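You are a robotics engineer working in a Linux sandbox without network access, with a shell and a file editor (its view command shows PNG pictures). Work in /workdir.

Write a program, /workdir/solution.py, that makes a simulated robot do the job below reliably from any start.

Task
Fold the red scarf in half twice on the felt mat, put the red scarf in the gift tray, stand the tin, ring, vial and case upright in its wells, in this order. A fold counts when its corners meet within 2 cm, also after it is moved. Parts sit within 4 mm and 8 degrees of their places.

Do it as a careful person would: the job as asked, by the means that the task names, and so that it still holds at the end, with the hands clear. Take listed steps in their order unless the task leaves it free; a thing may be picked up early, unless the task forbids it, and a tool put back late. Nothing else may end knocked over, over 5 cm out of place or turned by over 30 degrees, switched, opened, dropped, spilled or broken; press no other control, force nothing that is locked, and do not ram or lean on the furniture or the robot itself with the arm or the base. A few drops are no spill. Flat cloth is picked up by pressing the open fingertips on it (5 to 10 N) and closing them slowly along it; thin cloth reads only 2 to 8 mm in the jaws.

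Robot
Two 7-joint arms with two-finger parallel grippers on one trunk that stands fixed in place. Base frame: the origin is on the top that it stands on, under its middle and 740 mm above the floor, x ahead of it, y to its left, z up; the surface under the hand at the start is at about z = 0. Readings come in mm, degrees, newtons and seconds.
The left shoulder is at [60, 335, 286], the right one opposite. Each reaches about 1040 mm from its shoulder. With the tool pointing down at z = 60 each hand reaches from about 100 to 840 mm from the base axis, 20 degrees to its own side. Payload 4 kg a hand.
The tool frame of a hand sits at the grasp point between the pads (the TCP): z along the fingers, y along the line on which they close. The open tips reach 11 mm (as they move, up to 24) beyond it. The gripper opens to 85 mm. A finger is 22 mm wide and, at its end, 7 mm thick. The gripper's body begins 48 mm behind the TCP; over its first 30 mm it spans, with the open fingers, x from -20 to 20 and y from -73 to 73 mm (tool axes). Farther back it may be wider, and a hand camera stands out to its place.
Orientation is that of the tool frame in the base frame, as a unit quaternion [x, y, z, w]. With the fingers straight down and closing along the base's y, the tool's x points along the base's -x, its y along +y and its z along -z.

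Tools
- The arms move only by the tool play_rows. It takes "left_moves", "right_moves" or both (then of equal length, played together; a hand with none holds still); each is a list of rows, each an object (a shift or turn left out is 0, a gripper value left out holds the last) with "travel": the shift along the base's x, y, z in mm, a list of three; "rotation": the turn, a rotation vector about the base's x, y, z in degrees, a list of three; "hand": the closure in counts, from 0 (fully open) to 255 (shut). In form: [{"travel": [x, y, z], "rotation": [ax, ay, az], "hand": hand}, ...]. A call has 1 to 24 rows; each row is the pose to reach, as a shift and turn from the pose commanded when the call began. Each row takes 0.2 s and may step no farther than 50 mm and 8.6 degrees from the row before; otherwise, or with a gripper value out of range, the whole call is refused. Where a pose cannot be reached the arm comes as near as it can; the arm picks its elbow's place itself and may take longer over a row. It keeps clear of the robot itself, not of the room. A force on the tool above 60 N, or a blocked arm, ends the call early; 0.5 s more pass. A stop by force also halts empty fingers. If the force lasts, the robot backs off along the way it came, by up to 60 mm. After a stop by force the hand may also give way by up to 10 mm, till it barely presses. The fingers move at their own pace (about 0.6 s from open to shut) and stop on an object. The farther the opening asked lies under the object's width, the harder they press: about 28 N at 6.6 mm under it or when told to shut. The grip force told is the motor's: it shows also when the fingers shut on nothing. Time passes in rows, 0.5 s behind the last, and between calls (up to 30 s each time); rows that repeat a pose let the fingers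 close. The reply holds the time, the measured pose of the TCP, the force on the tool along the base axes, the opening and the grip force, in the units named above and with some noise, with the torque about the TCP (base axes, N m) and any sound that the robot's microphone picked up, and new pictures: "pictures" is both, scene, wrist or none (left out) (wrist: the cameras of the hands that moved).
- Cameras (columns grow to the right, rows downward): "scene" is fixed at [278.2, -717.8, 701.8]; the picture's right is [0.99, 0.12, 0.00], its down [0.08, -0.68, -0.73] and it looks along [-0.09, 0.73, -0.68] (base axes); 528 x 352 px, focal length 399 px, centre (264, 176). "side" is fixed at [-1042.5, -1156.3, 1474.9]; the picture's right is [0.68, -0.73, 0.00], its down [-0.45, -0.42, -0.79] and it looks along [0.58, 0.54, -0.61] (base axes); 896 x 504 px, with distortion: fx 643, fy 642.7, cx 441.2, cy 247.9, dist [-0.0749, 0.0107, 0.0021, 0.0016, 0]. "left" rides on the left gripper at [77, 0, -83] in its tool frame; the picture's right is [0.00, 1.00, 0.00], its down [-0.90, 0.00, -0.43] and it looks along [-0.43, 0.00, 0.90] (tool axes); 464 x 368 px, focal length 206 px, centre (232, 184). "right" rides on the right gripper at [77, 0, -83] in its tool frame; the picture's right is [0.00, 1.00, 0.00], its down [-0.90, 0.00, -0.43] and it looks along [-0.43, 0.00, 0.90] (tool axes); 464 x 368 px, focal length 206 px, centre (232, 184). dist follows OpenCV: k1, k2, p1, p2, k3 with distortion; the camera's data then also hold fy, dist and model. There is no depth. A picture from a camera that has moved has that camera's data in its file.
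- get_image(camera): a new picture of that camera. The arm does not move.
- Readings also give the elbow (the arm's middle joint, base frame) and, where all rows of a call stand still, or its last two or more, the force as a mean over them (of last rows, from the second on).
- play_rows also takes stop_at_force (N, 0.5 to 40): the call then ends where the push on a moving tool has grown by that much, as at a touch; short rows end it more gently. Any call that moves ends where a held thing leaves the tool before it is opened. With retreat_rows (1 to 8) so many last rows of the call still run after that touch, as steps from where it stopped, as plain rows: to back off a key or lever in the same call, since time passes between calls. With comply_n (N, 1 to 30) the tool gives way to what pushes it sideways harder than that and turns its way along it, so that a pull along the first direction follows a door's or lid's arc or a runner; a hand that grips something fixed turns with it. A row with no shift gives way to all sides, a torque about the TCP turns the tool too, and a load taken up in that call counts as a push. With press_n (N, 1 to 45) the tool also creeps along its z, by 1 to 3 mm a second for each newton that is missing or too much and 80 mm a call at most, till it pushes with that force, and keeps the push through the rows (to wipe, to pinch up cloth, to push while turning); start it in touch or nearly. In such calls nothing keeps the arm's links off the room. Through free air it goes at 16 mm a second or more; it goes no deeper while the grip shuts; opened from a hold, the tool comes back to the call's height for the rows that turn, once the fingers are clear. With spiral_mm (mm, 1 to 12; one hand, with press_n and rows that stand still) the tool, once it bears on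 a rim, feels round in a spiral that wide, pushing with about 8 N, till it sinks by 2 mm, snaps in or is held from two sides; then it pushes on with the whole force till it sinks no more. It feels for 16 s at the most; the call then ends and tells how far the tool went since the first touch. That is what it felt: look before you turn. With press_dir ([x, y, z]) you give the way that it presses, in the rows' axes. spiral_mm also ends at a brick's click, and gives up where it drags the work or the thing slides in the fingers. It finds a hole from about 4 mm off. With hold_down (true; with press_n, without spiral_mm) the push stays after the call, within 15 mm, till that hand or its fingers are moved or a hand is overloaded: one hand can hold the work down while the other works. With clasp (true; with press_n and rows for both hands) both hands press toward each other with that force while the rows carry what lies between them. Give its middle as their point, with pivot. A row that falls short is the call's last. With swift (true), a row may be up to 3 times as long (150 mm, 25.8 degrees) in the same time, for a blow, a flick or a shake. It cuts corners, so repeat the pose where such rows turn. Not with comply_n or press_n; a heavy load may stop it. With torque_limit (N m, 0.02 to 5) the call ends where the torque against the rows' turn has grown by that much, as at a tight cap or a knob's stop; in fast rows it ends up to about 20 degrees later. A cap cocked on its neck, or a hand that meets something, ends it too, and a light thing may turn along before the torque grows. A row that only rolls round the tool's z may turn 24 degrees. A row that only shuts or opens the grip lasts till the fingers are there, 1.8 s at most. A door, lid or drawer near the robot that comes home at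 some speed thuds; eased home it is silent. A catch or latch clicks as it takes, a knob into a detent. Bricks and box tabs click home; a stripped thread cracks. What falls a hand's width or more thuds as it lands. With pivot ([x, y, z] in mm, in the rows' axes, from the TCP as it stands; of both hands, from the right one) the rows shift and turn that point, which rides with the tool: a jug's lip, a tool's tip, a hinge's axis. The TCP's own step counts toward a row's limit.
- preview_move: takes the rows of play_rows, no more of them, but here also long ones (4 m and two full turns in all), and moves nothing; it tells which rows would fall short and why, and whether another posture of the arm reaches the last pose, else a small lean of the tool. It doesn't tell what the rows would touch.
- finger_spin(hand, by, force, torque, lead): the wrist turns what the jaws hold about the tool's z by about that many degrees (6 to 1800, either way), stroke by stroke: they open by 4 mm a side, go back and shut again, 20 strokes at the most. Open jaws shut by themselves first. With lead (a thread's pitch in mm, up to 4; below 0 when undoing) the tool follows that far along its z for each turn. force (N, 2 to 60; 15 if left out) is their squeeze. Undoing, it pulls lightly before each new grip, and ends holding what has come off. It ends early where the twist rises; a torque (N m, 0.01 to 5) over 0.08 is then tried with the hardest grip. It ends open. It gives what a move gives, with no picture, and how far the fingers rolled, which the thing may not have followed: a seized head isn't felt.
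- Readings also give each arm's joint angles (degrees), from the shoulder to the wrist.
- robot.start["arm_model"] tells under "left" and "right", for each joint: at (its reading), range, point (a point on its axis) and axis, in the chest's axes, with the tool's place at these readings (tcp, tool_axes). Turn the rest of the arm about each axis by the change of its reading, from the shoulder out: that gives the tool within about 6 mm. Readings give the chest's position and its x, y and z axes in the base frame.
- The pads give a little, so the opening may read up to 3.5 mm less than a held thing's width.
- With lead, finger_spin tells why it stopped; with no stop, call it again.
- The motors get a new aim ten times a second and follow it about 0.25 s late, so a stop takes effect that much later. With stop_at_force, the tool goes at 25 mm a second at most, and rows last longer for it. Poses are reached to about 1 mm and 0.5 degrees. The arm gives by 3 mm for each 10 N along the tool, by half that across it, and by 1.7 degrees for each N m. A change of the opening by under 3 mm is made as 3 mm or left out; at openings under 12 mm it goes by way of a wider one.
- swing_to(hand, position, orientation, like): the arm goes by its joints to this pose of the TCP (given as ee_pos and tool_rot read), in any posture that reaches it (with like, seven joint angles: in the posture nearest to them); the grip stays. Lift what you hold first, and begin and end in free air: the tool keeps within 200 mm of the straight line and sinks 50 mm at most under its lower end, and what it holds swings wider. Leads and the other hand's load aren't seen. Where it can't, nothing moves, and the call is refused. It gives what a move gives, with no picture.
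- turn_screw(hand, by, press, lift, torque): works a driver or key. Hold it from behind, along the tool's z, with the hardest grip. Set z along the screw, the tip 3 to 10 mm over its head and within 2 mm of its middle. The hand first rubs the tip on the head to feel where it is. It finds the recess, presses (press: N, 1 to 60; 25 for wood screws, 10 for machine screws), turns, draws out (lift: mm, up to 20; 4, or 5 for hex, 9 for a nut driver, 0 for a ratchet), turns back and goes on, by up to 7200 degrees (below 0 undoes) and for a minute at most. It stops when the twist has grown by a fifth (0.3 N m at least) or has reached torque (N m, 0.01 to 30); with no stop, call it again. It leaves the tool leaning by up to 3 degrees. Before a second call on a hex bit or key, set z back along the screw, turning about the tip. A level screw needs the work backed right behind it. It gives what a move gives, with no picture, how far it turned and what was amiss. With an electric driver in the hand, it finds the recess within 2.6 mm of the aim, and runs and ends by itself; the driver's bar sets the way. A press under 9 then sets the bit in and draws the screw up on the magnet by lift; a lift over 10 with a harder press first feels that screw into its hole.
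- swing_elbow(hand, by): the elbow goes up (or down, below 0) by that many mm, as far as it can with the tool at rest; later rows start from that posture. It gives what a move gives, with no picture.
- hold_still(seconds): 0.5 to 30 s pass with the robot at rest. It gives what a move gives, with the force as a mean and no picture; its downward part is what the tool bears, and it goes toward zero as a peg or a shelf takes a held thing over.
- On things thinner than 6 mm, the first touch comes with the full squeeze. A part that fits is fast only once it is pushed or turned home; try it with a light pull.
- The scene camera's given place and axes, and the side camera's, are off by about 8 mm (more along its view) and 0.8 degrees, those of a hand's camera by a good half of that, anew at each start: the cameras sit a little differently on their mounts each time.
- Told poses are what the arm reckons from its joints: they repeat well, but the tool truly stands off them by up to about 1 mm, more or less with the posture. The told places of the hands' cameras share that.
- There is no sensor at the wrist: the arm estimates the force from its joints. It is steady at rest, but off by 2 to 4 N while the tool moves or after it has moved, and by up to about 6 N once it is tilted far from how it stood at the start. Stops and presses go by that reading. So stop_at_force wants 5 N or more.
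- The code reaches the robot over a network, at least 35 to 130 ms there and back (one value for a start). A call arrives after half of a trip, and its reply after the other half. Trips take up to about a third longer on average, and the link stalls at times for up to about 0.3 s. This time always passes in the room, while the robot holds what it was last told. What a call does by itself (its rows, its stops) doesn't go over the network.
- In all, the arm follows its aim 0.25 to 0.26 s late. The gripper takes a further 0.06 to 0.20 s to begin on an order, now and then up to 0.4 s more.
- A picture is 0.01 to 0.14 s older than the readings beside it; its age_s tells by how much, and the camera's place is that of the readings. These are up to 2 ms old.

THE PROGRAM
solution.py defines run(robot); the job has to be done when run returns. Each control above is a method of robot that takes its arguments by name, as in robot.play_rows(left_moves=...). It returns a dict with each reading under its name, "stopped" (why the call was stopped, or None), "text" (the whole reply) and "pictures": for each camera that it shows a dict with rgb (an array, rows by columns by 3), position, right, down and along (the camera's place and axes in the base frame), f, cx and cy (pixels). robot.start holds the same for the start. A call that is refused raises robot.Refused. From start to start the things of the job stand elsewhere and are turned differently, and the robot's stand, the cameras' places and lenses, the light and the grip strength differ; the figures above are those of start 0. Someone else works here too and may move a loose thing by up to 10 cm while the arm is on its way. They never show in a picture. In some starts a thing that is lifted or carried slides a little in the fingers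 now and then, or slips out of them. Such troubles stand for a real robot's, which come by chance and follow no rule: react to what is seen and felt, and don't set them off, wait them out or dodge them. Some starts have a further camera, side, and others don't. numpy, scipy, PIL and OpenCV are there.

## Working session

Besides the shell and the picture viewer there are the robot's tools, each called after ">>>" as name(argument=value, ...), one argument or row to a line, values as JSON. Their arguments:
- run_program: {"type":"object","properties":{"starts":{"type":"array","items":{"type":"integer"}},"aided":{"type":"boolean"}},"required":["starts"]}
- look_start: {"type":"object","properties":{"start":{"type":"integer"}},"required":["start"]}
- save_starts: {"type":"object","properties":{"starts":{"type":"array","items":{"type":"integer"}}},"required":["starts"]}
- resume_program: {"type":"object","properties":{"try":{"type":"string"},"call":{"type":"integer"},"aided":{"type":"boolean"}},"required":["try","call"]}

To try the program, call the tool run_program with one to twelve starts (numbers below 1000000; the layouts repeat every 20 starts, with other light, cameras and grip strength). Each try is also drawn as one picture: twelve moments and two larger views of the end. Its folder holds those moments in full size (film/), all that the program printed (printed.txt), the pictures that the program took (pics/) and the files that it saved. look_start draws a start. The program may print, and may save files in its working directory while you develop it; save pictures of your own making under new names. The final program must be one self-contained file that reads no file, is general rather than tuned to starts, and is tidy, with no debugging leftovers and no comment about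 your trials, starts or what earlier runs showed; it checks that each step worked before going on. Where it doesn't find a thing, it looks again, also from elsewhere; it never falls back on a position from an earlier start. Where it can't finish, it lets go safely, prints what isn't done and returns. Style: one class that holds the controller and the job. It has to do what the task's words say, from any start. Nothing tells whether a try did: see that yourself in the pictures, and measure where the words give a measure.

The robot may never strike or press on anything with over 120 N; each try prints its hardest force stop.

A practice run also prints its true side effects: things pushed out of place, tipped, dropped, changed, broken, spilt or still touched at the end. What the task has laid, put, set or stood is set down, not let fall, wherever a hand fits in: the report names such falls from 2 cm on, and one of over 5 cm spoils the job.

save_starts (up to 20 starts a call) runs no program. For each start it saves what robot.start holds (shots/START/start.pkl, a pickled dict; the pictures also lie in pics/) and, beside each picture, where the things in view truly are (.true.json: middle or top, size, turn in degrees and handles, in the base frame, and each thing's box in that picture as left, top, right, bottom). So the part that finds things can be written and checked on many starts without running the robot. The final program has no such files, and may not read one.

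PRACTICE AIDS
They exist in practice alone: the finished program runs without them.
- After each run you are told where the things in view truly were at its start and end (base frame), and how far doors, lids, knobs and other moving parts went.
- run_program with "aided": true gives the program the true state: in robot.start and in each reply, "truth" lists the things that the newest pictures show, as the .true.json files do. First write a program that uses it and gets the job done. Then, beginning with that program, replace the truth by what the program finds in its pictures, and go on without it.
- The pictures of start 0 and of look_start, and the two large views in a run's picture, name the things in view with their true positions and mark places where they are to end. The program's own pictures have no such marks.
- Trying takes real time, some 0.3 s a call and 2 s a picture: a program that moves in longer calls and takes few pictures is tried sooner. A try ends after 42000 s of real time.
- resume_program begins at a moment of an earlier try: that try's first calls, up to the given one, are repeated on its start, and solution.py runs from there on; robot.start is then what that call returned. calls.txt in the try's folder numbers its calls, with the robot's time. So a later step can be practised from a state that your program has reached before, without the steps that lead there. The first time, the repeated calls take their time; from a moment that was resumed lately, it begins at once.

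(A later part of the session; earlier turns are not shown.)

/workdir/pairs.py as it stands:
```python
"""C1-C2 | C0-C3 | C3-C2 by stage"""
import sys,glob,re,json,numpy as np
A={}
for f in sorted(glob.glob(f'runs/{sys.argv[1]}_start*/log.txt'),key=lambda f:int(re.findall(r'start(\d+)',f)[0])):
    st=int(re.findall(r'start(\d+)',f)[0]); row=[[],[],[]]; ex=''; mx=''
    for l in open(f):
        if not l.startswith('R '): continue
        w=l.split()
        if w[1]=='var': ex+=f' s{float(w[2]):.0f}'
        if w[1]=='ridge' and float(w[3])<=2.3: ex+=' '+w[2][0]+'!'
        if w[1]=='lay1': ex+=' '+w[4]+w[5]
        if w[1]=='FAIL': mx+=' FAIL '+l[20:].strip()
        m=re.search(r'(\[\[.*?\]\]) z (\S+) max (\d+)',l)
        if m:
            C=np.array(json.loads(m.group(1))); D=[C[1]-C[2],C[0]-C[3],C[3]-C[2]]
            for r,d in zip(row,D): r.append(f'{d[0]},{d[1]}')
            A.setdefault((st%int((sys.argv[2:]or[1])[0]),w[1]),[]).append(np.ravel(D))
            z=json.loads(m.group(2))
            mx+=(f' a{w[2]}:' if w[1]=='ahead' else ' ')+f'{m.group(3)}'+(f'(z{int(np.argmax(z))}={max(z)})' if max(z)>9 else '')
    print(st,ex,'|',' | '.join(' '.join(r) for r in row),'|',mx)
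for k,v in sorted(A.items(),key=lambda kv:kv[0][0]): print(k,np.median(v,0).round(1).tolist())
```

```bash
cd /workdir && cat dev/p3_cloth.py
```

```text
    # ------------------------------------------------------------------ finding the work

    def survey(self):
        """Finds the scarf and the tray, and learns from the scarf's hem how each camera sits on its hand."""
        self.grip(SIDES, 0, 0)
        self.strength = {side: self.now[side + "_grip_force"] for side in SIDES}
        for side in SIDES:
            self.rise(side, 330.0)
        self.grip(SIDES, 85.0)
        for side, sign in SIDES.items():
            if not self.swing(side, *self.leaning(side, [380.0, sign * 270.0, 400.0], 180.0)):
                raise RuntimeError(f"the {side} hand cannot get over the table")
        views = {side: [self.look(side)] for side in SIDES}
        square = self.flat_scarf(views["left"] + views["right"])
        for side, point in (("left", (420, 100)), ("left", (420, 480)), ("right", (420, -100)), ("right", (420, -480))):
            if square is None:
                views[side] += filter(None, [self.view_from(side, point, 400.0, 180.0)])
                square = self.flat_scarf(views[side][-1:])
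        if square is None:
            raise RuntimeError("the flat scarf is not in sight")
        self.scarf = {side: square for side in SIDES}
        self.park("right")
        for side in SIDES:
            self.study_scarf(side, views[side])
            self.park(side)
        self.find_tray(self.mounted(views["right"][0], self.mount["right"]))

    def study_scarf(self, side, views):
        sign = SIDES[side]
        for _ in range(3):
            middle, angle = self.scarf[side][:2], self.scarf[side][2]
            for offset, z, yaw, reach in (((0, 0), 340, 180, 590), ((0, 150), 200, 180 + 90 * sign, 620),
                                          ((110, 160), 140, 180, 660), ((-90, 120), 220, 180 - 90 * sign, 620)):
                point = self.within(side, middle + self.turned([offset[0], sign * offset[1]], angle), 220, reach)
                views = views + list(filter(None, [self.view_from(side, point, z, yaw + angle)]))
            mount, square, error = self.calibrate(views, self.scarf[side])
            if error < 1.5 and len(views) > 2:
                self.mount[side], self.scarf[side] = mount, square
                return
            views, self.scarf[side] = [], square
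        raise RuntimeError("the views of the scarf do not agree")

    def find_tray(self, view=None):
        """Finds the insert from above, then measures its wells from two sides."""
        rough = view and self.find_insert(view)
        for point in ((380, -200), (330, -450), (250, -650), (520, -400)):
            if rough is None:
                view = self.view_from("right", point, 380.0, 180.0)
                rough = view and self.find_insert(view)
        if rough is None:
            raise RuntimeError("the gift tray is not in sight")
        self.insert = rough

    # ------------------------------------------------------------------ handling cloth

    def press(self, rows, force):
        self.rows(rows, press_n=force, press_dir=[0, 0, -1])

    def shut(self, sides):
        """Shuts the jaws on cloth. Jaws that stall on the mat are eased off it until they bite."""
        self.grip(sides, 0)
        for _ in range(4):
            sides = [side for side in sides if self.now[side + "_grip_force"] < 0.7 * self.strength[side]]
            if sides:
                self.rows({side: [{"travel": [0, 0, 2.0], "hand": 255}] * 4 for side in sides})

    def squeeze(self, sides, start, end, force, rows=1):
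        """Changes the opening while the fingertips stay pressed on the mat."""
        self.press({side: [{"hand": self.counts(w), "travel": [0, 0, self.tip(w) - self.tip(start)]}
                           for w in np.linspace(start, end, rows + 1)[1:]] for side in sides}, force)

    def ridge(self, side, outward):
        """How deep the hem is notched between the fingers, as it is where the cloth has risen between them."""
        view = self.look(side)
        along, out = np.meshgrid(np.arange(-36.0, 37.0), np.arange(-5.0, 40.0, 0.5), indexing="ij")
        points = self.pos(side)[:2] + self.turned(np.dstack([out, along]), outward)
        tones = self.sample(view["tones"], self.project(view, np.dstack([points, np.full(out.shape, MAT)])))
        hem, along = np.where((tones[..., 1] > 0.55) & (tones[..., 2] > -0.3), out, -5.0).max(1), along[:, 0]
        beside = np.abs(along) > 20
        return (np.polyval(np.polyfit(along[beside], hem[beside], 1), along) - hem)[np.abs(along) < 8].max()

    def pinch(self, spots, angle):
        """Presses the open fingertips on at each hand's spot by an edge and closes them on a ridge of cloth."""
        empty = list(spots)
        force = float(np.clip(1.45 * np.mean(list(self.strength.values())), 22, 42))    # more would slow the jaws
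        for attempt in range(4):
            landing = MAT + 1.3 + self.tip(SPAN)
            turn = {side: self.tool(angle + 180 + 90 * SIDES[side] + BIAS + 2 * attempt) for side in empty}
            if not self.move({side: [(np.r_[spots[side], landing + above], turn[side]) for above in (20, 0)]
                              for side in empty}, grip=SPAN):
                raise RuntimeError("the fingers cannot get down to the scarf")
            self.press({side: [{}] * 4 for side in empty}, force)
            self.squeeze(empty, SPAN, 15.0, force)
            self.press({side: [{}] * 3 for side in empty}, 8.0)
            risen = [side for side in empty if self.ridge(side, angle + 90 * SIDES[side]) > 2.3 or attempt > 1]
            flat = [side for side in empty if side not in risen]
            if risen:
                back = -(BIAS + 2 * attempt + COUNTER)
                self.rows({side: [{"travel": [0, 0, z], "rotation": [0, 0, back * share]} for z, share in
                                  zip((5, 5, 5, 5, 5, 5, 5, 1), (0, 0, 0.25, 0.5, 0.75, 1, 1, 1))] for side in risen})
                self.press({side: [{}] * 3 for side in risen}, 8.0)
                self.squeeze(risen, 15.0, 4.5, 8.0)
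                self.shut(risen)
            if flat:
                self.squeeze(flat, 15.0, SPAN, 6.0, rows=4)
            empty = flat + [side for side in risen if self.width(side) < 1.0]
            if not empty:
                return
            self.move({side: [self.pos(side) + 20 * UP] for side in empty})
        raise RuntimeError("the fingers get no hold of the scarf")

    def carry_cloth(self, paths, step):
        """Moves hands that hold cloth. A stop for a lost load counts only if the jaws are empty too."""
        rows = self.spaced(paths, step)
        for skipped in range(4):
            arrived = self.follow(rows)
            if min(self.width(side) for side in paths) < 0.25:
                raise RuntimeError("the scarf slipped out of the fingers")
            if arrived:
                return
            side = next(iter(paths))
            passed = int(np.argmin([np.linalg.norm(row[side][0] - self.pos(side)) for row in rows]))
            passed = min(passed + skipped, len(rows) - 1)
            rows = self.spaced({side: [row[side] for row in rows[passed:]] for side in paths}, 49.0)
        raise RuntimeError("the hands cannot carry the scarf on")

    def cloth_outline(self, view, z=MAT + 1):
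        """The scarf's outline on the level z."""
        contours = cv2.findContours(self.cloth(view), cv2.RETR_EXTERNAL, cv2.CHAIN_APPROX_NONE)[0]
        if not contours or len(contours[0]) < 40:
            raise RuntimeError("the scarf is not where it was laid")
        return self.ground(view, contours[0][:, 0].astype(float), z)

    def cloth_print(self, view):
        """Points of the white print on the scarf's top layer."""
        inside = cv2.erode(self.cloth(view), np.ones((7, 7), np.uint8)) > 0
        pixels = np.argwhere(inside & (view["tones"][..., 1] < 0.58))[:, ::-1]
        if len(pixels) < 40:
            raise RuntimeError("the scarf is not where it was laid")
        return self.ground(view, pixels.astype(float), MAT + 1)

    @staticmethod
    def corner(outline, signs):
        """Where the outermost edges meet at the corner that points along these signs of x and y."""
        points = outline * signs
        tip = points[points.sum(1).argmax()]
        return points[np.linalg.norm(points - tip, axis=1) < 25].max(0) * signs

    def fold_once(self):
        """Lifts the scarf by the middles of two opposite edges and lays it down halved. Both hands keep hold."""
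        middle, angle = self.scarf["left"][:2], self.scarf["left"][2]
        spots = {side: self.scarf[side][:2] + self.turned([0, sign * PINCH], self.scarf[side][2])
                 for side, sign in SIDES.items()}
        for side, sign in SIDES.items():
            if not self.travel(side, np.r_[spots[side], 130.0], self.tool(angle + 180 + 90 * sign)):
                raise RuntimeError("the scarf's edge is out of reach")
        self.pinch(spots, angle)

        def both(waypoints):
            """Poses of the hands for places of the crease's middle; they lean back, about the crease."""
            paths = {side: [] for side in SIDES}
            for point, z, lean in waypoints:
                turn = Rot.from_rotvec(np.r_[self.heading(angle - 90), 0] * np.radians(lean))
                for side, sign in SIDES.items():
                    place = np.r_[point + self.turned([0, sign * HALF], angle), z - 20] + 20 * turn.apply(UP)
                    paths[side].append((place, turn * self.tool(angle + 180 + 90 * sign)))
            return paths

        hang = middle + self.turned([612.0 - middle[0], np.clip(100.0 - middle[1], -25, 120)], angle)
        self.carry_cloth(both([(middle, 100, 0), (middle, 235, 5), (hang, 235, 20)]), 35.0)
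        self.rows({side: [{}] * 5 for side in SIDES})
        back = -self.heading(angle)
        self.carry_cloth(both([(hang + back * run, z, lean) for run, z, lean in
                               ((30, 222, 20), (55, 190, 20), (255, 50, 3), (280, 36, 0))]), 25.0)
        return hang + back * 280, angle

    def fold_again(self, crease, angle):
        """The left hand turns its end of the crease over onto the other one."""
        def at(x, y, z):
            return np.r_[crease + self.turned([x, y], angle), z]

        self.grip(["right"], 26.0)
        self.move({"right": [at(-5, -HALF, 110)]})
        half = self.turned(self.cloth_outline(self.view_over(at(150, -100, 240), angle)) - crease, -angle)
        if np.ptp(half[:, 0]) > 0.65 * SCARF:
            raise RuntimeError("the first fold has not come out")
        far, near = self.corner(half, (1, 1)), self.corner(half, (1, -1))
        shift = np.clip(self.flip_shift(far, near), -25, 25) + [SHORT, 0]
        self.travel("right", *self.leaning("right", at(110, -HALF - 300, 240), 180.0))
        path = []
        for bearing, elevation, radius, roll in FLIP:
            out, up = radius * self.heading(elevation)
            point = at(*(out * self.heading(bearing) + shift * (90 - bearing) / 180), MAT + 0.5 + up)
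            for share in np.linspace(1, 0.75, 6):       # as much of the roll as the wrist can bend for
                rot = (Rot.from_rotvec(np.r_[self.heading(bearing + angle), 0] * np.radians(share * roll))
                       * self.tool(180.0 + angle + bearing - LEAD * self.heading(bearing)[0]))
                joints = self.posture("left", point - 16 * rot.apply(UP), rot)
                if joints is not None and abs(joints[5]) < 112:
                    break
            path.append((point - 16 * rot.apply(UP), rot))
        self.carry_cloth({"left": path}, 25.0)
        for _ in range(3):      # a pull on the crease draws the top corner back and outward by the same amount
            border = self.cloth_print(self.view_over(at(160, -HALF - 60, 170), angle))
            ahead = np.mean(self.corner(self.turned(border - crease, -angle), (1, -1)) - near) - 4
            self.report_ahead(ahead)
            if ahead < 2.5:
                break
            self.carry_cloth({"left": [self.pos("left") - np.r_[min(ahead, 14) * self.heading(angle), 0]]}, 4.0)
        self.rows({"left": [{"hand": self.counts(12), "travel": [*self.turned([-5, 0], angle), 0]}] * 2})
        self.move({"left": [self.pos("left") + 12 * UP]}, step=6.0)     # opening wide down here would push the top layer
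        self.grip(["left"], 22.0)
        self.move({"left": [self.pos("left") + 60 * UP]}, step=20.0)

    def view_over(self, pos, angle):
        view = self.view_from("right", self.within("right", pos[:2], 250, 660), pos[2], 180.0 + angle)
        if view is None:
            raise RuntimeError("the right hand cannot get over the scarf to look at it")
        return view

    def flip_shift(self, far, near):
        """How far the arc's end is shifted so that the far corners come down on the near ones."""
        ahead, aside = near[0] - far[0] + 12, far[1] + near[1]
        return 0.8 * ahead, 0.8 * (aside - ahead)

    def crease_ends(self, crease, angle):
        """The two ends of the edge where the first crease lies doubled: by the open side, and by the second crease."""
        self.rise("left", 130.0)
        self.travel("left", *self.leaning("left", np.r_[crease + self.turned([30, 150], angle), 200.0], 90.0 + angle))
        self.rise("right", 130.0)
        view = self.view_over(np.r_[crease + self.turned([50, -110], angle), 160.0], angle)
        x, y = self.turned(self.cloth_outline(view), -angle).T
        if max(np.ptp(x), np.ptp(y)) > 0.62 * SCARF:
            raise RuntimeError("the second fold has not come out")
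        edge = y[x < x.min() + 55]
        return {side: self.turned([x[np.abs(y - place) < 20].min() + 3, place], angle)
                for side, place in (("right", edge.min() + 15), ("left", edge.max() - 32))}

    def gather(self, ends, angle, depth):
        """At each end, one fingertip pins the layers so far in from the edge and the other pushes the edge up to it."""
        def jaws(side, width, above=0.0):
            place = ends[side] + self.turned([depth, 0], angle) - self.heading(angle + ASKEW[side]) * width / 2
            return np.r_[place, MAT + 2.5 + above + lean[side] / 6] - self.tip(width) * turn(side).apply(UP)

        def turn(side):
            return scrape * self.tool(90.0 + angle + ASKEW[side], -SIDES[side] * lean[side])

        scrape = Rot.from_rotvec(np.r_[self.heading(angle - 90), 0] * np.radians(2))        # the outer finger is lower
        lean, span = dict(APART), depth + 14
        while lean["left"] < 40 and self.strain("left", jaws("left", span), turn("left")) > 9:
            lean["left"] += 1
        aside = {side: np.r_[self.turned([0, 40 * SIDES[side]], angle), 0] for side in ends}
        if not (all(self.travel(side, jaws(side, span, 100) + aside[side], turn(side), grip=span) for side in ends)
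                and self.move({side: [jaws(side, span, z) for z in (50, 20, 1)] for side in ends}, step=20.0)):
            raise RuntimeError("the hands cannot get at the scarf's crease")
        self.press({side: [{}] * 4 for side in ends}, 8.0)
        self.press({side: [{"hand": self.counts(w), "travel": (jaws(side, w) - jaws(side, span)).tolist()}
                           for w in np.linspace(span, 7, 8)[1:]] for side in ends}, 8.0)
        self.shut(list(ends))

    def fingertips(self, side):
        return self.pos(side) + self.tip(0) * self.ori(side).apply(UP)

    def take_edge(self, crease, angle):
        """Both hands raise the folded scarf by its creased edge. Gives the hold's middle, bearing and depth."""
        for depth in DEPTHS:
            ends = self.crease_ends(crease, angle)
            self.gather(ends, angle, depth)
            left, right = (self.fingertips(side)[:2] for side in SIDES)
            middle, bearing = (left + right) / 2, self.bearing(left - right) % 360
            self.held = np.linalg.norm(left - right) + 2
            raised = middle + 16 * self.heading(angle)
            if (self.move(self.abreast([(raised, 60, bearing, 0)]), step=20.0)
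                    and min(map(self.width, SIDES)) > 0.8 and self.left_behind(angle) < 0.04):
                return raised, bearing, depth
            self.move(self.abreast([(middle, 12, bearing, 0)]), step=20.0)
            self.release(angle)
        raise RuntimeError("the fingers do not get all layers of the scarf")

    def left_behind(self, angle):
        """The share of the mat behind the right hand's raised edge that is still covered with cloth."""
        view = self.look("right")
        places = self.fingertips("right")[:2] + self.turned(np.mgrid[-50:-14:2, -14:28:2].reshape(2, -1).T, angle)
        tones = self.sample(view["tones"], self.project(view, np.c_[places, np.full(len(places), MAT)]))
        return np.mean((tones[:, 1] > 0.65) & (tones[:, 2] > -0.25))

    def abreast(self, stations):
        """Paths of the hands that hold an edge, for stations of its middle, height, bearing and roll.

        The hands lean apart, and farther where their reach asks.
        """
        paths = {side: [] for side in SIDES}
        for middle, z, bearing, roll in stations:
            along, across = np.r_[self.heading(bearing), 0], np.r_[self.heading(bearing - 90), 0]
            for side, most in (("left", 41), ("right", 33)):
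                out = SIDES[side] * along
                tip = np.r_[middle, z] + out * self.held / 2
                tilts, rolls = np.radians(np.mgrid[APART[side]:most, -40:41].reshape(2, -1, 1))
                backs = np.sin(tilts) * out + np.cos(tilts) * (np.sin(rolls) * across + np.cos(rolls) * UP)
                wrists = tip + (WRIST + self.tip(0)) * backs
                reach = np.linalg.norm(wrists - self.shoulder[side], axis=1)
                room = np.min([np.linalg.norm((wrists - post)[:, :2], axis=1)
                               for post in (self.chest, *self.shoulder.values())], 0)
                cramp = np.max([NEAR - reach, reach - FAR, 200 - room, 0 * reach], 0)
                best = np.argmin(cramp + ((rolls - np.radians(roll)) ** 2 + tilts ** 2)[:, 0] * 30)
                rot = (Rot.from_rotvec(along * rolls[best]) * Rot.from_rotvec(-SIDES[side] * across * tilts[best])
                       * self.tool(bearing))
                paths[side].append((tip - self.tip(0) * rot.apply(UP), rot))
        return paths

    def release(self, angle):
        """Lets go of the edge. The fingers that lie on the scarf stay where they are, and the outer ones open."""
        back = np.r_[-self.heading(angle), 0]
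        self.rows({side: [{"hand": self.counts(w), "travel": (back * w / 2).tolist()} for w in (12, 22, 32)]
                   for side in SIDES})
        self.move({side: [self.pos(side) + 25 * UP, self.pos(side) + 70 * UP - 5 * back] for side in SIDES}, step=12.0)

    def stow_scarf(self, crease, angle):
        """Carries the scarf over, hanging by its creased edge, and draws it into the bay with the hems trailing."""
        middle, bearing, depth = self.take_edge(crease, angle)
        start = middle + 20 * self.heading(angle)
        self.carry_cloth(self.abreast([(start, 120, bearing, 0), (start, LAY[0][1], bearing, 0)]), 25.0)
        ahead, square = self.heading(self.insert[5]), 90.0 + self.insert[5]
        bay = self.insert[:2] + self.turned([0, BAY - 1], self.insert[5])
        way = bay + LAY[0][0] * ahead - start
        self.carry_cloth(self.abreast([(start + way * f, LAY[0][1], bearing + (square - bearing) * f, 0)
                                       for f in np.linspace(0, 1, 9)[1:]]), 30.0)
        self.rows({side: [{}] * 4 for side in SIDES})
        self.carry_cloth(self.abreast([(bay + max(run, depth - 97) * ahead, z, square, roll)
                                       for run, z, roll in LAY[1:]]), 18.0)
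        self.release(self.insert[5])
        self.rise("left", 150.0)
        self.park("left")
        outline = self.in_tray_frame(self.cloth_outline(self.view_over(np.r_[bay, 220.0], 0.0), 8.0))
        self.report_bay(*outline.T)
        if np.abs(outline - [0, BAY]).max() > 118:
            raise RuntimeError("the scarf does not lie inside the tray's bay")
        self.pat(self.insert[:2] + self.turned(self.corner(outline, (1, -1)) + [-24, 20], self.insert[5]))

    def pat(self, place):
        """Presses the scarf's open corner down, where the hems may have curled up."""
        _, rot = self.leaning("right", np.r_[place, MAT + self.tip(14)], 90.0 + self.insert[5])
        inward = self.turned([-1, 1], self.insert[5])
        path = [(np.r_[place + run * inward, z] - self.tip(14) * rot.apply(UP), rot)
                for run, z in ((10, 70), (10, 34), (0, 14), (0, 8))]
        if self.travel("right", *path[0], grip=14.0) and self.move({"right": path[1:]}, step=12.0):
            self.press({"right": [{}] * 8}, 6.0)
        self.move({"right": [self.pos("right") + 60 * UP]}, step=15.0)

    def report_bay(self, x, y):
        pass

    def report_ahead(self, x):
        pass
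```

```bash
cd /workdir && cat dev/p0_head.py dev/p1_motion.py && cat dev/wrap.py && cat dev/ahead.py && cat dev/pairs.py
```

```text
"""Fold the red scarf twice, lay it in the gift tray and stand four parts in the tray's wells.

Lengths are in mm, angles in degrees, forces in newtons, all in the base frame unless said otherwise.
A hand's yaw is 0 with its camera toward -x and its jaws closing along y; its tilt leans it toward its camera.
The pose of a thing is (x, y, z of its foot, roll, pitch, yaw).
"""
import cv2
import numpy as np
from scipy.ndimage import map_coordinates, maximum_filter
from scipy.optimize import least_squares
from scipy.spatial.transform import Rotation as Rot

SIDES = {"left": 1, "right": -1}
UP = np.array([0.0, 0.0, 1.0])
DOWN = Rot.from_quat([0, 1, 0, 0])
WRIST = 309.0                   # from the TCP back to the wrist's centre
NEAR, FAR = 258.0, 712.0        # distances of the wrist from the shoulder at which the arm works well

SCARF, MAT = 360.0, 3.5         # side of the scarf, height at which it lies
PINCH, HALF = 164.5, 162.0      # from the scarf's middle to each hand when it pinches, and when it carries
SPAN, BIAS = 32.0, 5.0          # opening of the jaws for that pinch, and their turn, which makes the cloth buckle
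COUNTER = 18.0                  # their turn the other way for the rest of the pinch, which brings the halves in line
FLIP = (    # the second fold's arc about the middle of the first crease: bearing, elevation, radius, roll of the hand
    (89, 15, 163, 1), (85, 27, 163, 4), (76, 38, 165, 12), (62, 44, 167, 24), (42, 45, 172, 39), (20, 44, 180, 49),
    (0, 43, 187, 52), (-17, 42, 191, 42), (-32, 38, 194, 34), (-45, 34, 195, 24), (-55, 28, 194, 17),
    (-64, 22, 188, 12), (-73, 17, 177, 8), (-90, 7, 152, 0))
LEAD = 25.0                     # the hand turns this far ahead of that arc, so that the inner layer comes along
SHORT = 8.0                     # the arc ends this far short, and the layers are then drawn into line by sight
ASKEW = {"left": 0, "right": -6}        # turn of the jaws that gather the folded edge; the lowest layer buckles by it
APART = {"left": 19, "right": 0}        # least lean away from each other of hands that hold one edge
DEPTHS = (48.0, 56.0, 64.0)     # how much of the folded edge is gathered into the jaws, try by try
LAY = (     # the fingertips' way over the tray's far wall into the bay: run from its middle, height, roll of the hands
    (195, 185, 0), (150, 160, 0), (120, 135, 0), (90, 102, -5), (50, 66, -10), (0, 40, -12), (-49, 13, -10))
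INSERT_TOP, WELL_FLOOR = 16.0, 8.0
BAY = 147.0                     # from the row of wells to the middle of the tray's free bay
PARTS = {                       # width, height, place of the well along the row; in the order of the task
    "tin": (50.0, 25.0, 74.0),
    "ring": (32.0, 26.0, 16.5),
    "vial": (23.0, 42.0, -27.5),
    "case": (44.0, 29.0, -77.0),
}
OPEN_BY = 16.0                  # the jaws come down this much wider than the part
HOVERS = (110.0, 55.0)          # heights over the grasp from which a part is looked at
CARRY = 44.0                    # least height of a carried part's foot

# Pictures are read in three tones: log brightness, log red over green and log blue over green.
LIGHT, RED, BLUE = np.eye(3)
FELT = 0.11 * RED - 0.07 * BLUE         # the mat's colour, to which all pictures are balanced
CUES = {    # the tone in which a part stands out, that patch's size and height, and its ranges of red and blue
    "tin": (RED + BLUE, 20.0, 25.0, (0.04, 0.65), (-0.14, 0.22)),
    "ring": (-LIGHT, 9.0, 26.0, (0.11, 1.2), (-1.3, -0.08)),
    "vial": (-RED - 0.5 * BLUE, 8.0, 24.0, (-1.0, 0.15), (-1.5, -0.2)),
    "case": (BLUE - RED, 24.0, 22.0, (-0.8, -0.04), (0.15, 1.2)),
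}
LIKELY = 0.42                   # share of a part's edges that must show from afar, to go and look closer
SURE = {"tin": 0.45, "ring": 0.7, "vial": 0.48, "case": 0.62}       # the share that must show from close by
HIGH = {"tin": 3.2, "ring": 6.5, "vial": 4.0, "case": 3.2}          # a part that seems this high sits on the well's rim


class Job:
    """Controller and job. A step that cannot be done raises RuntimeError, which work() reports."""

    def __init__(self, robot):
        self.robot = robot
        self.now = robot.start
        self.model = {s: {k: np.array(v, float) for k, v in robot.start["arm_model"][s].items()} for s in SIDES}
        self.chest = np.array(robot.start["chest position"], float)
        self.chest_axes = np.array(robot.start["chest axes"], float).T
        self.shoulder = {s: self.chest + self.chest_axes @ (self.model[s]["point"][0] * (1, 1, 0)) for s in SIDES}
        self.mount = {s: np.zeros(6) for s in SIDES}
        self.cast = {}
        self.strength = {}
        self.scarf = {}
        self.held = None
        self.insert = None
        self.loose = {}
        self.blocked = {name: [] for name in PARTS}
        self.handled = set()
        self.origin = None
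        self.done = []

    # ------------------------------------------------------------------ readings and kinematics

    def call(self, name, **args):
        self.now = getattr(self.robot, name)(**args)
        return self.now

    def pos(self, side):
        return np.array(self.now[side + "_ee_pos"], float)

    def ori(self, side):
        return Rot.from_quat(self.now[side + "_tool_rot"])

    def width(self, side):
        return float(self.now[side + "_width"])

    @staticmethod
    def tool(yaw, tilt=0.0):
        return Rot.from_euler("z", yaw, degrees=True) * DOWN * Rot.from_euler("y", -tilt, degrees=True)

    @staticmethod
    def counts(width):
        return int(round(np.clip(255 * (1 - width / 85.0), 0, 255)))

    @staticmethod
    def tip(width):
        """How far the fingertips reach beyond the TCP at this opening."""
        return 24.0 - 13.0 * (width / 85.0) ** 2

    def wrist(self, side, pos, rot):
        """The wrist's centre, seen from the shoulder."""
        return pos - WRIST * rot.apply(UP) - self.shoulder[side]

    def strain(self, side, pos, rot):
        """How far the wrist would be outside the room in which the arm works well."""
        reach = self.wrist(side, pos, rot)
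        distance = np.linalg.norm(reach)
        return max(0.0, NEAR - distance, distance - FAR, 190.0 - np.linalg.norm(reach[:2]))

    def leaning(self, side, pos, yaw, toward=None):
        """The pose at pos that leans no more than its reach asks, along the arm or along the bearing given."""
        pos = np.array(pos, float)
        toward = self.bearing(pos - self.shoulder[side]) if toward is None else toward
        hinge = np.r_[self.heading(toward + 90), 0]
        turns = [Rot.from_rotvec(hinge * np.radians(lean)) * self.tool(yaw) for lean in sorted(range(-36, 37), key=abs)]
        return pos, min(turns, key=lambda rot: self.strain(side, pos, rot))

    def within(self, side, point, least, most):
        """The point, shifted along the arm until it lies between these distances from the shoulder."""
        out = point - self.shoulder[side][:2]
        return point + out * (np.clip(np.linalg.norm(out), least, most) / np.linalg.norm(out) - 1)

    def chain(self, side, joints):
        """TCP, tool axes, and a point and the axis of each joint."""
        model = self.model[side]
        turn, shift = self.chest_axes, self.chest
        points, axes = np.empty((7, 3)), np.empty((7, 3))
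        steps = Rot.from_rotvec(model["axis"] * np.radians(joints - model["at"])[:, None]).as_matrix()
        for i in range(7):
            points[i] = turn @ model["point"][i] + shift
            axes[i] = turn @ model["axis"][i]
            turn = turn @ steps[i]
            shift = points[i] - turn @ model["point"][i]
        return turn @ model["tcp"] + shift, turn @ model["tool_axes"].T, points, axes

    def posture(self, side, pos, rot):
        """Joint angles that reach a pose with the elbow up, or None."""
        model, goal = self.model[side], rot.as_matrix()
        low, high = model["range"].T + np.array([[1.5], [-1.5]])
        joints = np.array([self.bearing(self.wrist(side, pos, rot)) * np.sign(model["axis"][0][2]), 25, 0, 100, 0, 55, 0])
        _, facing, _, axes = self.chain(side, joints)
        twist = Rot.from_matrix(goal @ facing.T).as_quat()
        joints[6] = (np.degrees(2 * np.arctan2(twist[:3] @ axes[6], twist[3])) + 180) % 360 - 180
        for step in range(60):
            joints = np.clip(joints, low, high)
            tcp, facing, points, axes = self.chain(side, joints)
            error = np.r_[(pos - tcp) / 300.0, Rot.from_matrix(goal @ facing.T).as_rotvec()]
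            if step > 5 and np.abs(error).max() < 2e-3:
                return joints
            jacobian = np.vstack([np.cross(axes, tcp - points).T / 300.0, axes.T])
            inverse = jacobian.T @ np.linalg.inv(jacobian @ jacobian.T + 2e-3 * np.eye(6))
            upright = -0.3 * np.radians(joints) * (np.arange(7) == 2) * (step < 25)
            change = inverse @ error + upright - inverse @ (jacobian @ upright)
            joints = joints + np.degrees(change * min(1.0, 0.4 / max(np.abs(change).max(), 1e-9)))
        return None

    def stance(self, side, pos, rot):
        """A pose as the wrist's radius and bearing about the shoulder, height, unwrapped yaw and the hand's lean."""
        reach = self.wrist(side, pos, rot)
        _, _, z, w = (DOWN.inv() * rot).as_quat()
        bearing = self.bearing(reach)
        yaw = bearing + (-np.degrees(2 * np.arctan2(z, w)) - bearing) % 360
        lean = np.degrees((self.tool(yaw).inv() * rot).as_rotvec())
        return np.r_[np.linalg.norm(reach[:2]), bearing, pos[2], yaw, lean[:2]]

    def from_stance(self, side, stance):
        radius, bearing, z, yaw = stance[:4]
        rot = self.tool(yaw) * Rot.from_rotvec(np.radians(np.r_[stance[4:], 0]))
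        return np.r_[self.shoulder[side][:2] + radius * self.heading(bearing) + WRIST * rot.apply(UP)[:2], z], rot

    # ------------------------------------------------------------------ moving

    def rows(self, rows, **options):
        return self.call("play_rows", **{side + "_moves": r for side, r in rows.items()}, **options)

    def grip(self, sides, *widths):
        self.rows({side: [{"hand": self.counts(w)} for w in widths] for side in sides})

    def spaced(self, paths, step):
        """Rows of poses through the waypoints of each hand; a waypoint is a position or (position, rotation)."""
        last = {side: (self.pos(side), self.ori(side)) for side in paths}
        rows = []
        for waypoints in zip(*paths.values()):
            goal = {s: w if isinstance(w, tuple) else (w, last[s][1]) for s, w in zip(paths, waypoints)}
            legs = {s: (goal[s][0] - last[s][0], (goal[s][1] * last[s][1].inv()).as_rotvec()) for s in paths}
            count = max(1, *(int(np.ceil(max(np.linalg.norm(shift) / step, np.degrees(np.linalg.norm(turn)) / 8.0)))
                             for shift, turn in legs.values()))
            rows += [{s: (last[s][0] + f * shift, Rot.from_rotvec(f * turn) * last[s][1])
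                      for s, (shift, turn) in legs.items()} for f in np.arange(1, count + 1) / count]
            last = goal
        return rows

    def near(self, side, pos, rot, distance=6.0):
        return (np.linalg.norm(self.pos(side) - pos) < distance
                and np.degrees((rot * self.ori(side).inv()).magnitude()) < distance / 2)

    def follow(self, rows, grip=None, **options):
        """Plays rows of poses; tells whether the hands got through them."""
        hand = {} if grip is None else {"hand": self.counts(grip)}
        while rows:
            batch, rows = rows[:24], rows[24:]
            moves = {}
            for side in batch[0]:
                here, back = self.pos(side), self.ori(side).inv()
                moves[side] = [{"travel": (row[side][0] - here).tolist(),
                                "rotation": np.degrees((row[side][1] * back).as_rotvec()).tolist(), **hand}
                               for row in batch]
            if self.rows(moves, **options)["stopped"] or not all(self.near(s, *p, 8.0) for s, p in batch[-1].items()):
                return False
            rows = rows and self.spaced({side: [row[side] for row in rows] for side in rows[0]}, 49.0)
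        return True

    def move(self, paths, step=45.0, **options):
        return self.follow(self.spaced(paths, step), **options)

    def swing(self, side, pos, rot):
        """Goes by the joints, to an elbow-up posture where there is one."""
        like = self.posture(side, pos, rot)
        try:
            self.call("swing_to", hand=side, position=pos.tolist(), orientation=rot.as_quat().tolist(),
                      **({} if like is None else {"like": like.tolist()}))
        except self.robot.Refused:
            return False
        return self.near(side, pos, rot)

    def orbit(self, side, pos, rot, step=40.0):
        """Poses round the shoulder, the way that keeps the wrist within its reach and its range of turn."""
        start, end = self.stance(side, self.pos(side), self.ori(side)), self.stance(side, pos, rot)
        span = end - start
        length = np.linalg.norm([span[0], np.radians(span[1]) * max(start[0], end[0]), span[2]])
        count = int(max(length / step, np.linalg.norm(span[3:]) / 7.5)) + 1
        return [self.from_stance(side, start + span * (k + 1) / count) for k in range(count)]

    def travel(self, side, pos, rot, **options):
        """Takes an empty hand through free air."""
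        if self.move({side: self.orbit(side, pos, rot)}, step=48.0, **options):
            return True
        self.rise(side, 200.0)
        return (self.swing(side, np.r_[pos[:2], max(pos[2], 160.0)], rot)
                and self.move({side: [(pos, rot)]}, **options))

    def rise(self, side, z, **options):
        if self.pos(side)[2] < z - 3:
            self.move({side: [np.r_[self.pos(side)[:2], z]]}, **options)

    def view_from(self, side, point, z, yaw):
        """A view from a pose in free air, or None where the hand does not get there."""
        if self.travel(side, *self.leaning(side, np.r_[point, z], yaw), grip=85.0):
            return self.look(side)
        return None

    def park(self, side):
        """Takes a hand up and over to its own side of the scarf."""
        sign = SIDES[side]
        aside = sign * max(335.0, sign * self.scarf[side][1] + 200.0)
        if not self.travel(side, *self.leaning(side, [350.0, aside, 360.0], 180.0), grip=85.0):
            raise RuntimeError(f"the {side} hand cannot get out of the way")

"""Logging subclass for practice runs; the truth is only written down, never used."""
import os,time,pickle,sys,traceback,numpy as np
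from PIL import Image
import core
from core import *
_f=open('log.txt','w')
def log(*a): _f.write(' '.join(str(x) for x in a)+'\n'); _f.flush()
import re
START=int((re.findall(r'start(\d+)',os.getcwd()) or [0])[-1])
def ri(v): return str(np.round(np.array(v,float)).astype(int).tolist()).replace(' ','')
def r1(v): return str(np.round(np.array(v,float),1).tolist()).replace(' ','')
NAMES=dict(tin='hair pin tin',ring='wooden scarf ring',vial='glitter vial',case='brooch case')
SKIP={'call','rows','follow','move','press','grip','travel','round_shoulder','swing','rise','view_from','view_over','look','carry_cloth','carry','<listcomp>','<dictcomp>','<genexpr>'}
class W(Job):
    n=0
    def __init__(s,robot):
        super().__init__(robot); s.truth={}; s.note(robot.start); s.last={}
    def note(s,o):
        for x in o.get('truth',[]) or []: s.truth[x['name']+('_top' if 'top' in x else '')]=dict(x,n=s.n)
    def tag(s):
        f=sys._getframe(2)
        while f.f_code.co_name in SKIP: f=f.f_back
        return f.f_code.co_name
    def call(s,name,**k):
        t=time.time(); s.n+=1; tag=s.tag()
        try: o=super().call(name,**k)
        except s.robot.Refused as e:
            log(f'[{s.n} {tag} {name}] REFUSED',e); raise
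        line=f"[{s.n} {tag} {name.replace('play_rows','')}] r{time.time()-t:.0f} t={o.get('clock')}"
        for h in SIDES:
            if h+'_moves' in k or k.get('hand')==h: line+=f" {h[0]}{r1(o[h+'_ee_pos'])} F{ri(o[h+'_contact_force'])} w{o[h+'_width']} g{o[h+'_grip_force']:.0f} q{ri(o[h+'_joint angles'])}"
        s.note(o)
        for x in o.get('truth',[]) or []:
            if x['name']=='red scarf': d=f" S{ri(x['own_corners'])} top{x['top_z']:.0f} op{x['lies_open']}"
            elif x['name'] in NAMES.values() or (x['name']=='gift tray' and 'centre' in x): d=f" {x['name'].split()[-1]}{ri(x['centre'])}y{x['yaw']:.0f}t{x['tilt']:.0f}"
            else: continue
            if s.last.get(x['name'])!=d: line+=d; s.last[x['name']]=d
        log(line,*[l for l in o['text'].split('\n') if not l.startswith(('clock','left_','right_','chest','left joints allow','right joints allow','left mean','right mean','picture'))])
        for cam,p in (o.get('pictures') or {}).items():
            f=f'v{s.n:03d}_{tag}_{cam}'; Image.fromarray(np.asarray(p['rgb'],np.uint8)).save(f+'.png')
            pickle.dump({**{a:b for a,b in p.items() if a!='rgb'},'ee':o.get(cam+'_ee_pos'),'rot':o.get(cam+'_tool_rot'),'w':o.get(cam+'_width'),'truth':s.truth,'mount':s.mount.get(cam),'cast':s.cast.get(cam),'insert':s.insert,'done':list(s.done),'handled':set(s.handled)},open(f+'.pkl','wb'))
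        return o
    def corners(s): return np.array(s.truth['red scarf']['own_corners']) if 'red scarf' in s.truth else None
    def spread(s,name,ref=None):
        C=s.corners()
        if C is None: return
        t=s.truth['red scarf']; D=max(np.linalg.norm(C[i]-C[j]) for i in range(4) for j in range(i))
        log('R',name,ri(C[:,:2]-(C[:,:2].mean(0) if ref is None else ref)),'z',ri(C[:,2]),'max',round(D),'top',round(t['top_z']),'op',t['lies_open'])
    def study_scarf(s,side,views):
        super().study_scarf(side,views); log('R scarf',side,r1(s.scarf[side]),'mount',r1(s.mount[side]))
    def ridge(s,h,o):
        r=super().ridge(h,o); log('R ridge',h,round(r,1),s.width(h)); return r
    def pinch(s,spots,*a):
        log('R var',s.strength['left'],s.strength['right']); super().pinch(spots,*a); log('R pinch',[s.width(h) for h in spots],'g',[s.now[h+'_grip_force'] for h in spots])
    def crease_ends(s,*a):
        r=super().crease_ends(*a); s.spread('flip '+ri(r['left']-r['right'])); return r
    def pat(s,*a):
        s.spread('laid'); super().pat(*a); s.look('right')
    def left_behind(s,*a):
        r=super().left_behind(*a); s.spread(f'lifted {r:.2f} w{s.width("left")},{s.width("right")}'); return r
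    def rows(s,rows,**k):
        o=super().rows(rows,**k)
        if len(rows)==2 and s.held and not getattr(s,'hung',0) and s.pos('right')[2]>190 and s.width('right')<10: s.hung=1; s.spread('hung')
        return o
    def report_ahead(s,x): s.spread(f'ahead {x:.0f}')
    def report_bay(s,x,y): log('R bay',ri([x.min(),x.max(),y.min()-BAY,y.max()-BAY]))
    def cloth_only(s):
        try:
            s.survey(); O,a=s.fold_once(); s.fold_again(O,a); s.stow_scarf(O,a)
        except (RuntimeError,s.robot.Refused) as e: s.let_go(); print(e)
    def fold_once(s):
        O,a=super().fold_once(); C=s.corners()
        if C is not None: log('R lay1',ri(C[:,0]-O[0]),'d',ri((C[0]-C[3])[:2]),ri((C[1]-C[2])[:2]))
        return O,a
    def flip_shift(s,far,near,*a):
        r=super().flip_shift(far,near,*a); log('R seen',r1(far),r1(near),'shift',r1(r)); return r
    def stow_scarf(s,*a):
        try: super().stow_scarf(*a)
        finally: s.spread('tray')
    def study_wells(s):
        v=super().study_wells(); tr=s.truth.get('gift tray'); out=[]
        for name in PARTS:
            t=s.truth.get(NAMES[name])
            if t and tr and name in s.handled: out.append(f"{name}{'+' if name in s.done else '-'}{ri(np.array(t['centre'])-np.r_[tr['centre'][:2]+s.turned([PARTS[name][2],-107],tr['yaw']+90),8+PARTS[name][1]/2])}t{t['tilt']:.0f}")
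        log('R wells',r1(s.insert[[0,1,5]]),*out); return v
    def plan(s,name,*a):
        r=super().plan(name,*a); log('R plan',name,ri(a[0][:2]),ri(r)); return r
    def report(s,name,expected,pose,support):
        t=s.truth.get(NAMES[name])
        log('R',sys._getframe(1).f_code.co_name,name,'seen',r1((pose-expected)[:3]) if pose is not None else None,round(support,2),*(['true',r1(np.array(t['centre'])-[0,0,PARTS[name][1]/2]-expected[:3]),'tilt',t['tilt']] if t else []))
    def let_go(s):
        log('R FAIL',traceback.format_exc().strip().split('\n')[-1]); super().let_go()
    def parts_only(s):
        try:
            s.survey(); s.stand_parts()
            s.rise('right',220.)
        except (RuntimeError,s.robot.Refused) as e: s.let_go(); print(e)cat: dev/ahead.py: No such file or directory
```

```bash
cd /workdir && cat dev/p4_parts.py
```

```text
    # ------------------------------------------------------------------ handling the parts

    def well(self, name):
        return self.insert[:2] + self.turned([PARTS[name][2], 0], self.insert[5])

    def study_wells(self):
        """Measures the insert from two sides and notes which parts stand in their wells. Gives the views."""
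        for _ in range(3):
            self.rise("right", 130.0)
            above = self.within("right", self.insert[:2] + self.turned([10, 0], self.insert[5]), 240, 640)
            views = [self.view_from("right", above, 130.0, yaw + self.insert[5]) for yaw in (270, 180)]
            if all(views):
                pose, support = self.fit(views, "insert", self.snap(views[0], "insert", self.insert, 12)[0])
                if support > 0.45:
                    self.insert = pose
                    seated = [name for name in PARTS if name in self.handled and self.seated(name, views)]
                    self.done = [step for step in self.done if step not in PARTS] + seated
                    return views
            self.find_tray()
        raise RuntimeError("the wells cannot be made out")

    def seated(self, name, views):
        """Whether a part stands on the floor of its well."""
        home = np.r_[self.well(name), WELL_FLOOR, 0, 0, self.insert[5]]
        pose, support = self.fit(views, name, home, free=(0, 1, 2), reaches=(4, 3, 2))
        self.report(name, home, pose, support)
        return support > 0.6 and np.linalg.norm(pose[:2] - home[:2]) < 3.5 and pose[2] < WELL_FLOOR + HIGH[name]

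    def report(self, *args):
        pass

    def search(self, name, mistaken):
        """Looks at the table round the tray, from one place after the other, until the part seems to show."""
        def fresh(place):
            return all(np.linalg.norm(place - other) > 25 for other in mistaken)

        self.rise("right", 200.0)
        best = LIKELY
        for offset in ((120, -70), (-60, -110), (260, -110), (60, 90), (-200, -80), (330, 60)):
            point = self.within("right", self.insert[:2] + self.turned(offset, self.insert[5]), 320, 600)
            view = np.linalg.norm(point) > 230 and self.view_from(
                "right", point, 330.0, 180.0 + self.bearing(point - self.shoulder["right"][:2]))
            if not view:
                continue
            for other in PARTS:
                if other not in self.done:
                    pose, support = self.find_part(view, other, 0.0, fresh)
                    if support > (best if other == name else SURE[other] + 0.1):
                        self.loose[other], best = pose, support if other == name else best
            if best > SURE[name] + 0.1:
                break
        return name in self.loose

    def holding(self, name, foot, yaw, tilt):
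        """The pose of the hand that holds a part with its foot here: the fingers leave its lowest 10 mm free."""
        rot = self.tool(yaw, tilt)
        c, s = self.heading(abs(tilt))
        return foot + (10.5 + 11 * s + 8 * c) * UP - (self.tip(PARTS[name][0]) - 8) * rot.apply(UP), rot

    def others(self, name):
        """Place, radius and top of the other parts, as far as they are known."""
        feet = {**self.loose, **{other: np.r_[self.well(other), WELL_FLOOR] for other in PARTS if other in self.done}}
        return [(foot[:2], PARTS[other][0] * (0.7 if other == "case" else 0.5), foot[2] + PARTS[other][1])
                for other, foot in feet.items() if other != name]

    def crowding(self, name, pos, rot):
        """How near the open hand comes to the other parts, the tray and the robot's own posts; 0 when clear."""
        half = PARTS[name][0] / 2 + OPEN_BY / 2 + 4
        balls = np.array([[x, s * half, 14, 5] for x in (-7, 7) for s in (-1, 1)]
                         + [[0, s * 55, -62, 24] for s in (-1, 1)] + [[84, s * 12, -86, 16] for s in (-1, 1)], float)
        spots = pos + rot.apply(balls[:, :3])
        posts = self.others(name) + [(self.shoulder["right"][:2], 55, 400), (self.chest[:2], 60, 900)]
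        gaps = [np.maximum(np.linalg.norm(spots[:, :2] - place, axis=1) - radius, spots[:, 2] - top)
                for place, radius, top in posts]
        x, y = self.turned(spots[:, :2] - self.insert[:2], -self.insert[5]).T
        wall = np.abs(np.maximum(np.abs(x) - 107, np.abs(y - 107) - 148)) - 2
        gaps.append(np.maximum(wall, spots[:, 2] - 30))
        return float(np.clip(10 + balls[:, 3] - np.min(gaps, 0), 0, None).sum())

    def goal(self, name, pose):
        """Where a part goes: into its well, or first back to the table if it has come to rest elsewhere in the tray."""
        return self.origin if pose[2] > 0 else np.r_[self.well(name), WELL_FLOOR]

    def plan(self, name, pose):
        """Yaw at the part, yaw at its goal and the tilt kept between them, so that the part stays upright."""
        def awkward(foot, yaw, tilt):
            pos, rot = self.holding(name, foot, yaw, tilt)
            twist = (yaw - self.bearing(self.wrist("right", pos, rot))) % 360
            return 10 * (self.strain("right", pos, rot) + max(0, abs(twist - 180) - 160))

        seat, plans = self.goal(name, pose), []
        for tilt in range(0, 37, 3):
            drop = min((self.insert[5] + a for a in (180, 0)), key=lambda yaw: awkward(seat, yaw, tilt))
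            for yaw in (pose[5] + np.arange(0, 360, 90) if name == "case" else np.arange(0, 360, 15)):
                if all(abs((yaw - other + 180) % 360 - 180) > 20 for other in self.blocked[name]):
                    cost = (tilt + awkward(seat, drop, tilt) + awkward(pose[:3], yaw, tilt)
                            + 3 * self.crowding(name, *self.holding(name, pose[:3], yaw, tilt))
                            + 6 * abs(self.heading(yaw - self.insert[5])[0]) + 0.01 * abs(yaw % 360 - 200))
                    plans.append((cost, yaw, drop, tilt))
        if not plans:
            raise RuntimeError(f"the hand cannot get at the {name}")
        return min(plans)[1:]

    def approach(self, name):
        """Comes down over a part, look by look, following it if it is moved. Gives the grasp that fits, or None."""
        mistaken, plan, planned, level = [], None, None, 0
        for _ in range(24):
            if name not in self.loose and not self.search(name, mistaken):
                return None
            pose = self.loose[name]
            if plan is None or np.linalg.norm(pose[:2] - planned[:2]) > 8:
                plan, planned, level = self.plan(name, pose), pose, 0
            yaw, drop, tilt = plan
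            yaw += (pose[5] - planned[5] + 45) % 90 - 45
            pos, rot = self.holding(name, pose[:3], yaw, tilt)
            if level == len(HOVERS):
                return pose, yaw, drop, tilt
            self.rise("right", pos[2] + HOVERS[level])
            if not self.travel("right", pos + HOVERS[level] * UP, rot, grip=PARTS[name][0] + OPEN_BY):
                self.blocked[name].append(yaw)
                plan = None
                continue
            seen, support = self.find_part(self.look("right"), name, pose[2],
                                           lambda place: np.linalg.norm(place - pose[:2]) < 130)
            self.report(name, pose, seen, support)
            if support < SURE[name] - 0.15 * (pose[2] > 0):
                if level == 0:
                    mistaken.append(pose[:2])
                del self.loose[name]
                plan, self.blocked[name] = None, []
                continue
            self.loose[name] = seen
            level += np.linalg.norm(seen[:2] - pose[:2]) < (8 if level == 0 else 2.5)
        return None

    def holds(self, name):
        return abs(self.width("right") - PARTS[name][0] + 1.5) < 3.5 and self.now["right_grip_force"] > 3

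    def in_hand(self, name, foot, turn):
        """Measures how far the held part has slid down. Gives its foot in the tool's frame; None if gone or askew."""
        view, rot = self.look("right"), self.ori("right")
        if not self.holds(name):
            return None
        expected = np.r_[self.pos("right") + rot.apply(foot), 0, 0, self.bearing(rot.apply([0, 1, 0])) + turn]
        pose, support = max((self.fit([view], name, expected - [0, 0, slid, 0, 0, 0], free=(2,))
                             for slid in (0, 4, 8, 12)), key=lambda found: found[1])
        self.report(name, expected, pose, support)
        return rot.inv().apply(pose[:3] - self.pos("right")) if support > 0.3 else None

    def set_down(self):
        """Lowers the hand until what it holds, or a finger, bears on something, and lets go."""
        if self.now["right_grip_force"] > 1.5 and self.width("right") > 10:
            self.move({"right": [np.r_[self.pos("right")[:2], 22.0]]}, step=4.0, stop_at_force=6.0)
        self.grip(["right"], self.width("right") + 7)
        self.move({"right": [self.pos("right") + 30 * UP]}, step=10.0)

    def pick(self, name, pose, yaw, tilt):
        """Grips a part and lifts it. Gives its foot in the tool's frame, or None."""
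        width = PARTS[name][0]
        pos, rot = self.holding(name, pose[:3], yaw, tilt)
        self.move({"right": [(pos + (HOVERS[-1] - 4) * UP, rot)]})
        if not self.move({"right": [(pos, rot)]}, step=6.0, stop_at_force=8.0):
            self.blocked[name].append(yaw)
        else:
            self.grip(["right"], width - 1.3 - 112 / self.strength["right"])     # about 18 N: the case is brittle
            if self.holds(name):
                foot = self.ori("right").inv().apply(pose[:3] - self.pos("right")) * (1, 0, 1)
                self.move({"right": [pos + CARRY * UP]}, step=12.0)
                held = self.in_hand(name, foot, 0.0)
                if held is not None and np.linalg.norm(held - foot) < 4:
                    return foot
                self.set_down()
        self.grip(["right"], width + OPEN_BY)
        return None

    def carry(self, name, foot, place, rot):
        """Takes the held part over a place, as low as the things on its way allow. Tells whether it arrives."""
        way = np.array([pos[:2] for pos, _ in self.orbit("right", np.r_[place, CARRY] - rot.apply(foot), rot, 20.0)])
        tops = [top for at, radius, top in self.others(name)
                if np.linalg.norm(way - at, axis=1).min() < radius + 0.7 * PARTS[name][0] + 20]
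        tops += [height for other, (_, height, _) in PARTS.items() if other not in (name, *self.done, *self.loose)]
        goal = np.r_[place, max([CARRY] + [top + 12 for top in tops])] - rot.apply(foot)
        self.rise("right", goal[2])
        return self.move({"right": self.orbit("right", goal, rot, 20.0)}) and self.holds(name)

    def seat(self, name, foot, rot):
        """Sets the part that is held over its well into it, and lets go."""
        def hand(z):
            return np.r_[self.well(name), z] - rot.apply(foot), rot

        self.move({"right": [hand(INSERT_TOP + 20)]}, step=12.0)
        held = self.in_hand(name, foot, 0.0)
        if held is not None and np.linalg.norm(held - foot) > 3:
            foot = held
        if self.holds(name):
            self.move({"right": [hand(INSERT_TOP + 6)]}, step=12.0)
            self.move({"right": [hand(WELL_FLOOR - 1.5)]}, step=2.0, stop_at_force=6.0)
        if self.holds(name) and self.pos("right")[2] > hand(WELL_FLOOR + 2.5)[0][2]:
            self.rows({"right": [{}] * 3}, press_n=10.0, press_dir=[0, 0, -1], spiral_mm=4.0)
        clear = np.r_[self.turned([0, max(0.0, PARTS[name][0] - 32) / 9], self.insert[5]), 0.5]     # of the tray's wall
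        self.rows({"right": [{"hand": self.counts(PARTS[name][0] + 5), "travel": clear.tolist()}] * 3})
        self.move({"right": [self.pos("right") + 36 * UP]}, step=9.0)

    def stand(self, name, views):
        """One try at standing a part in its well."""
        if name in self.handled:
            pose, support = max((self.find_part(view, name, INSERT_TOP - 2, lambda place: True) for view in views),
                                key=lambda found: found[1])
            if support > SURE[name] - 0.15:
                self.loose[name] = pose
        grasp = self.approach(name)
        if grasp is None:
            raise RuntimeError(f"the {name} is not in sight")
        pose, yaw, drop, tilt = grasp
        foot = self.pick(name, pose, yaw, tilt)
        if foot is None:
            return
        goal, rot = self.goal(name, pose), self.tool(drop, tilt)
        self.handled.add(name)
        self.blocked[name] = []
        del self.loose[name]
        if pose[2] == 0:
            self.origin = pose[:3]
        if self.carry(name, foot, goal[:2], rot) and pose[2] == 0:
            self.seat(name, foot, rot)
        else:
            self.loose[name] = np.r_[(self.pos("right") + self.ori("right").apply(foot))[:2], 0, 0, 0, drop]
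            self.set_down()

    def stand_parts(self):
        for _ in range(14):
            views = self.study_wells()
            waiting = [name for name in PARTS if name not in self.done]
            if not waiting:
                return
            self.stand(waiting[0], views)
        raise RuntimeError("the parts do not stay in their wells")

    # ------------------------------------------------------------------ the job

    def let_go(self):
        """Sets down whatever a hand still holds, opens the jaws and lifts the hands."""
        for side in SIDES:
            try:
                if self.now[side + "_grip_force"] > 5 and self.width(side) > 0.25:
                    self.move({side: [np.r_[self.pos(side)[:2], 30.0]]}, step=10.0, stop_at_force=8.0)
                self.grip([side], min(85.0, self.width(side) + 25))
                self.rise(side, 200.0)
            except self.robot.Refused as refusal:
                print(f"The {side} hand could not be cleared: {refusal}")

    def work(self):
        try:
            self.survey()
            crease, angle = self.fold_once()
            self.done.append("first fold")
            self.fold_again(crease, angle)
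            self.done.append("second fold")
            self.stow_scarf(crease, angle)
            self.done.append("scarf in the tray")
            self.stand_parts()
            self.rise("right", 220.0)
            print("The scarf lies folded in the tray and the four parts stand in their wells.")
        except (RuntimeError, self.robot.Refused) as trouble:
            self.let_go()
            missing = [step for step in ("first fold", "second fold", "scarf in the tray", *PARTS)
                       if step not in self.done]
            print(f"Stopped: {trouble}. Not done: {', '.join(missing)}.")


def run(robot):
    Job(robot).work()
```

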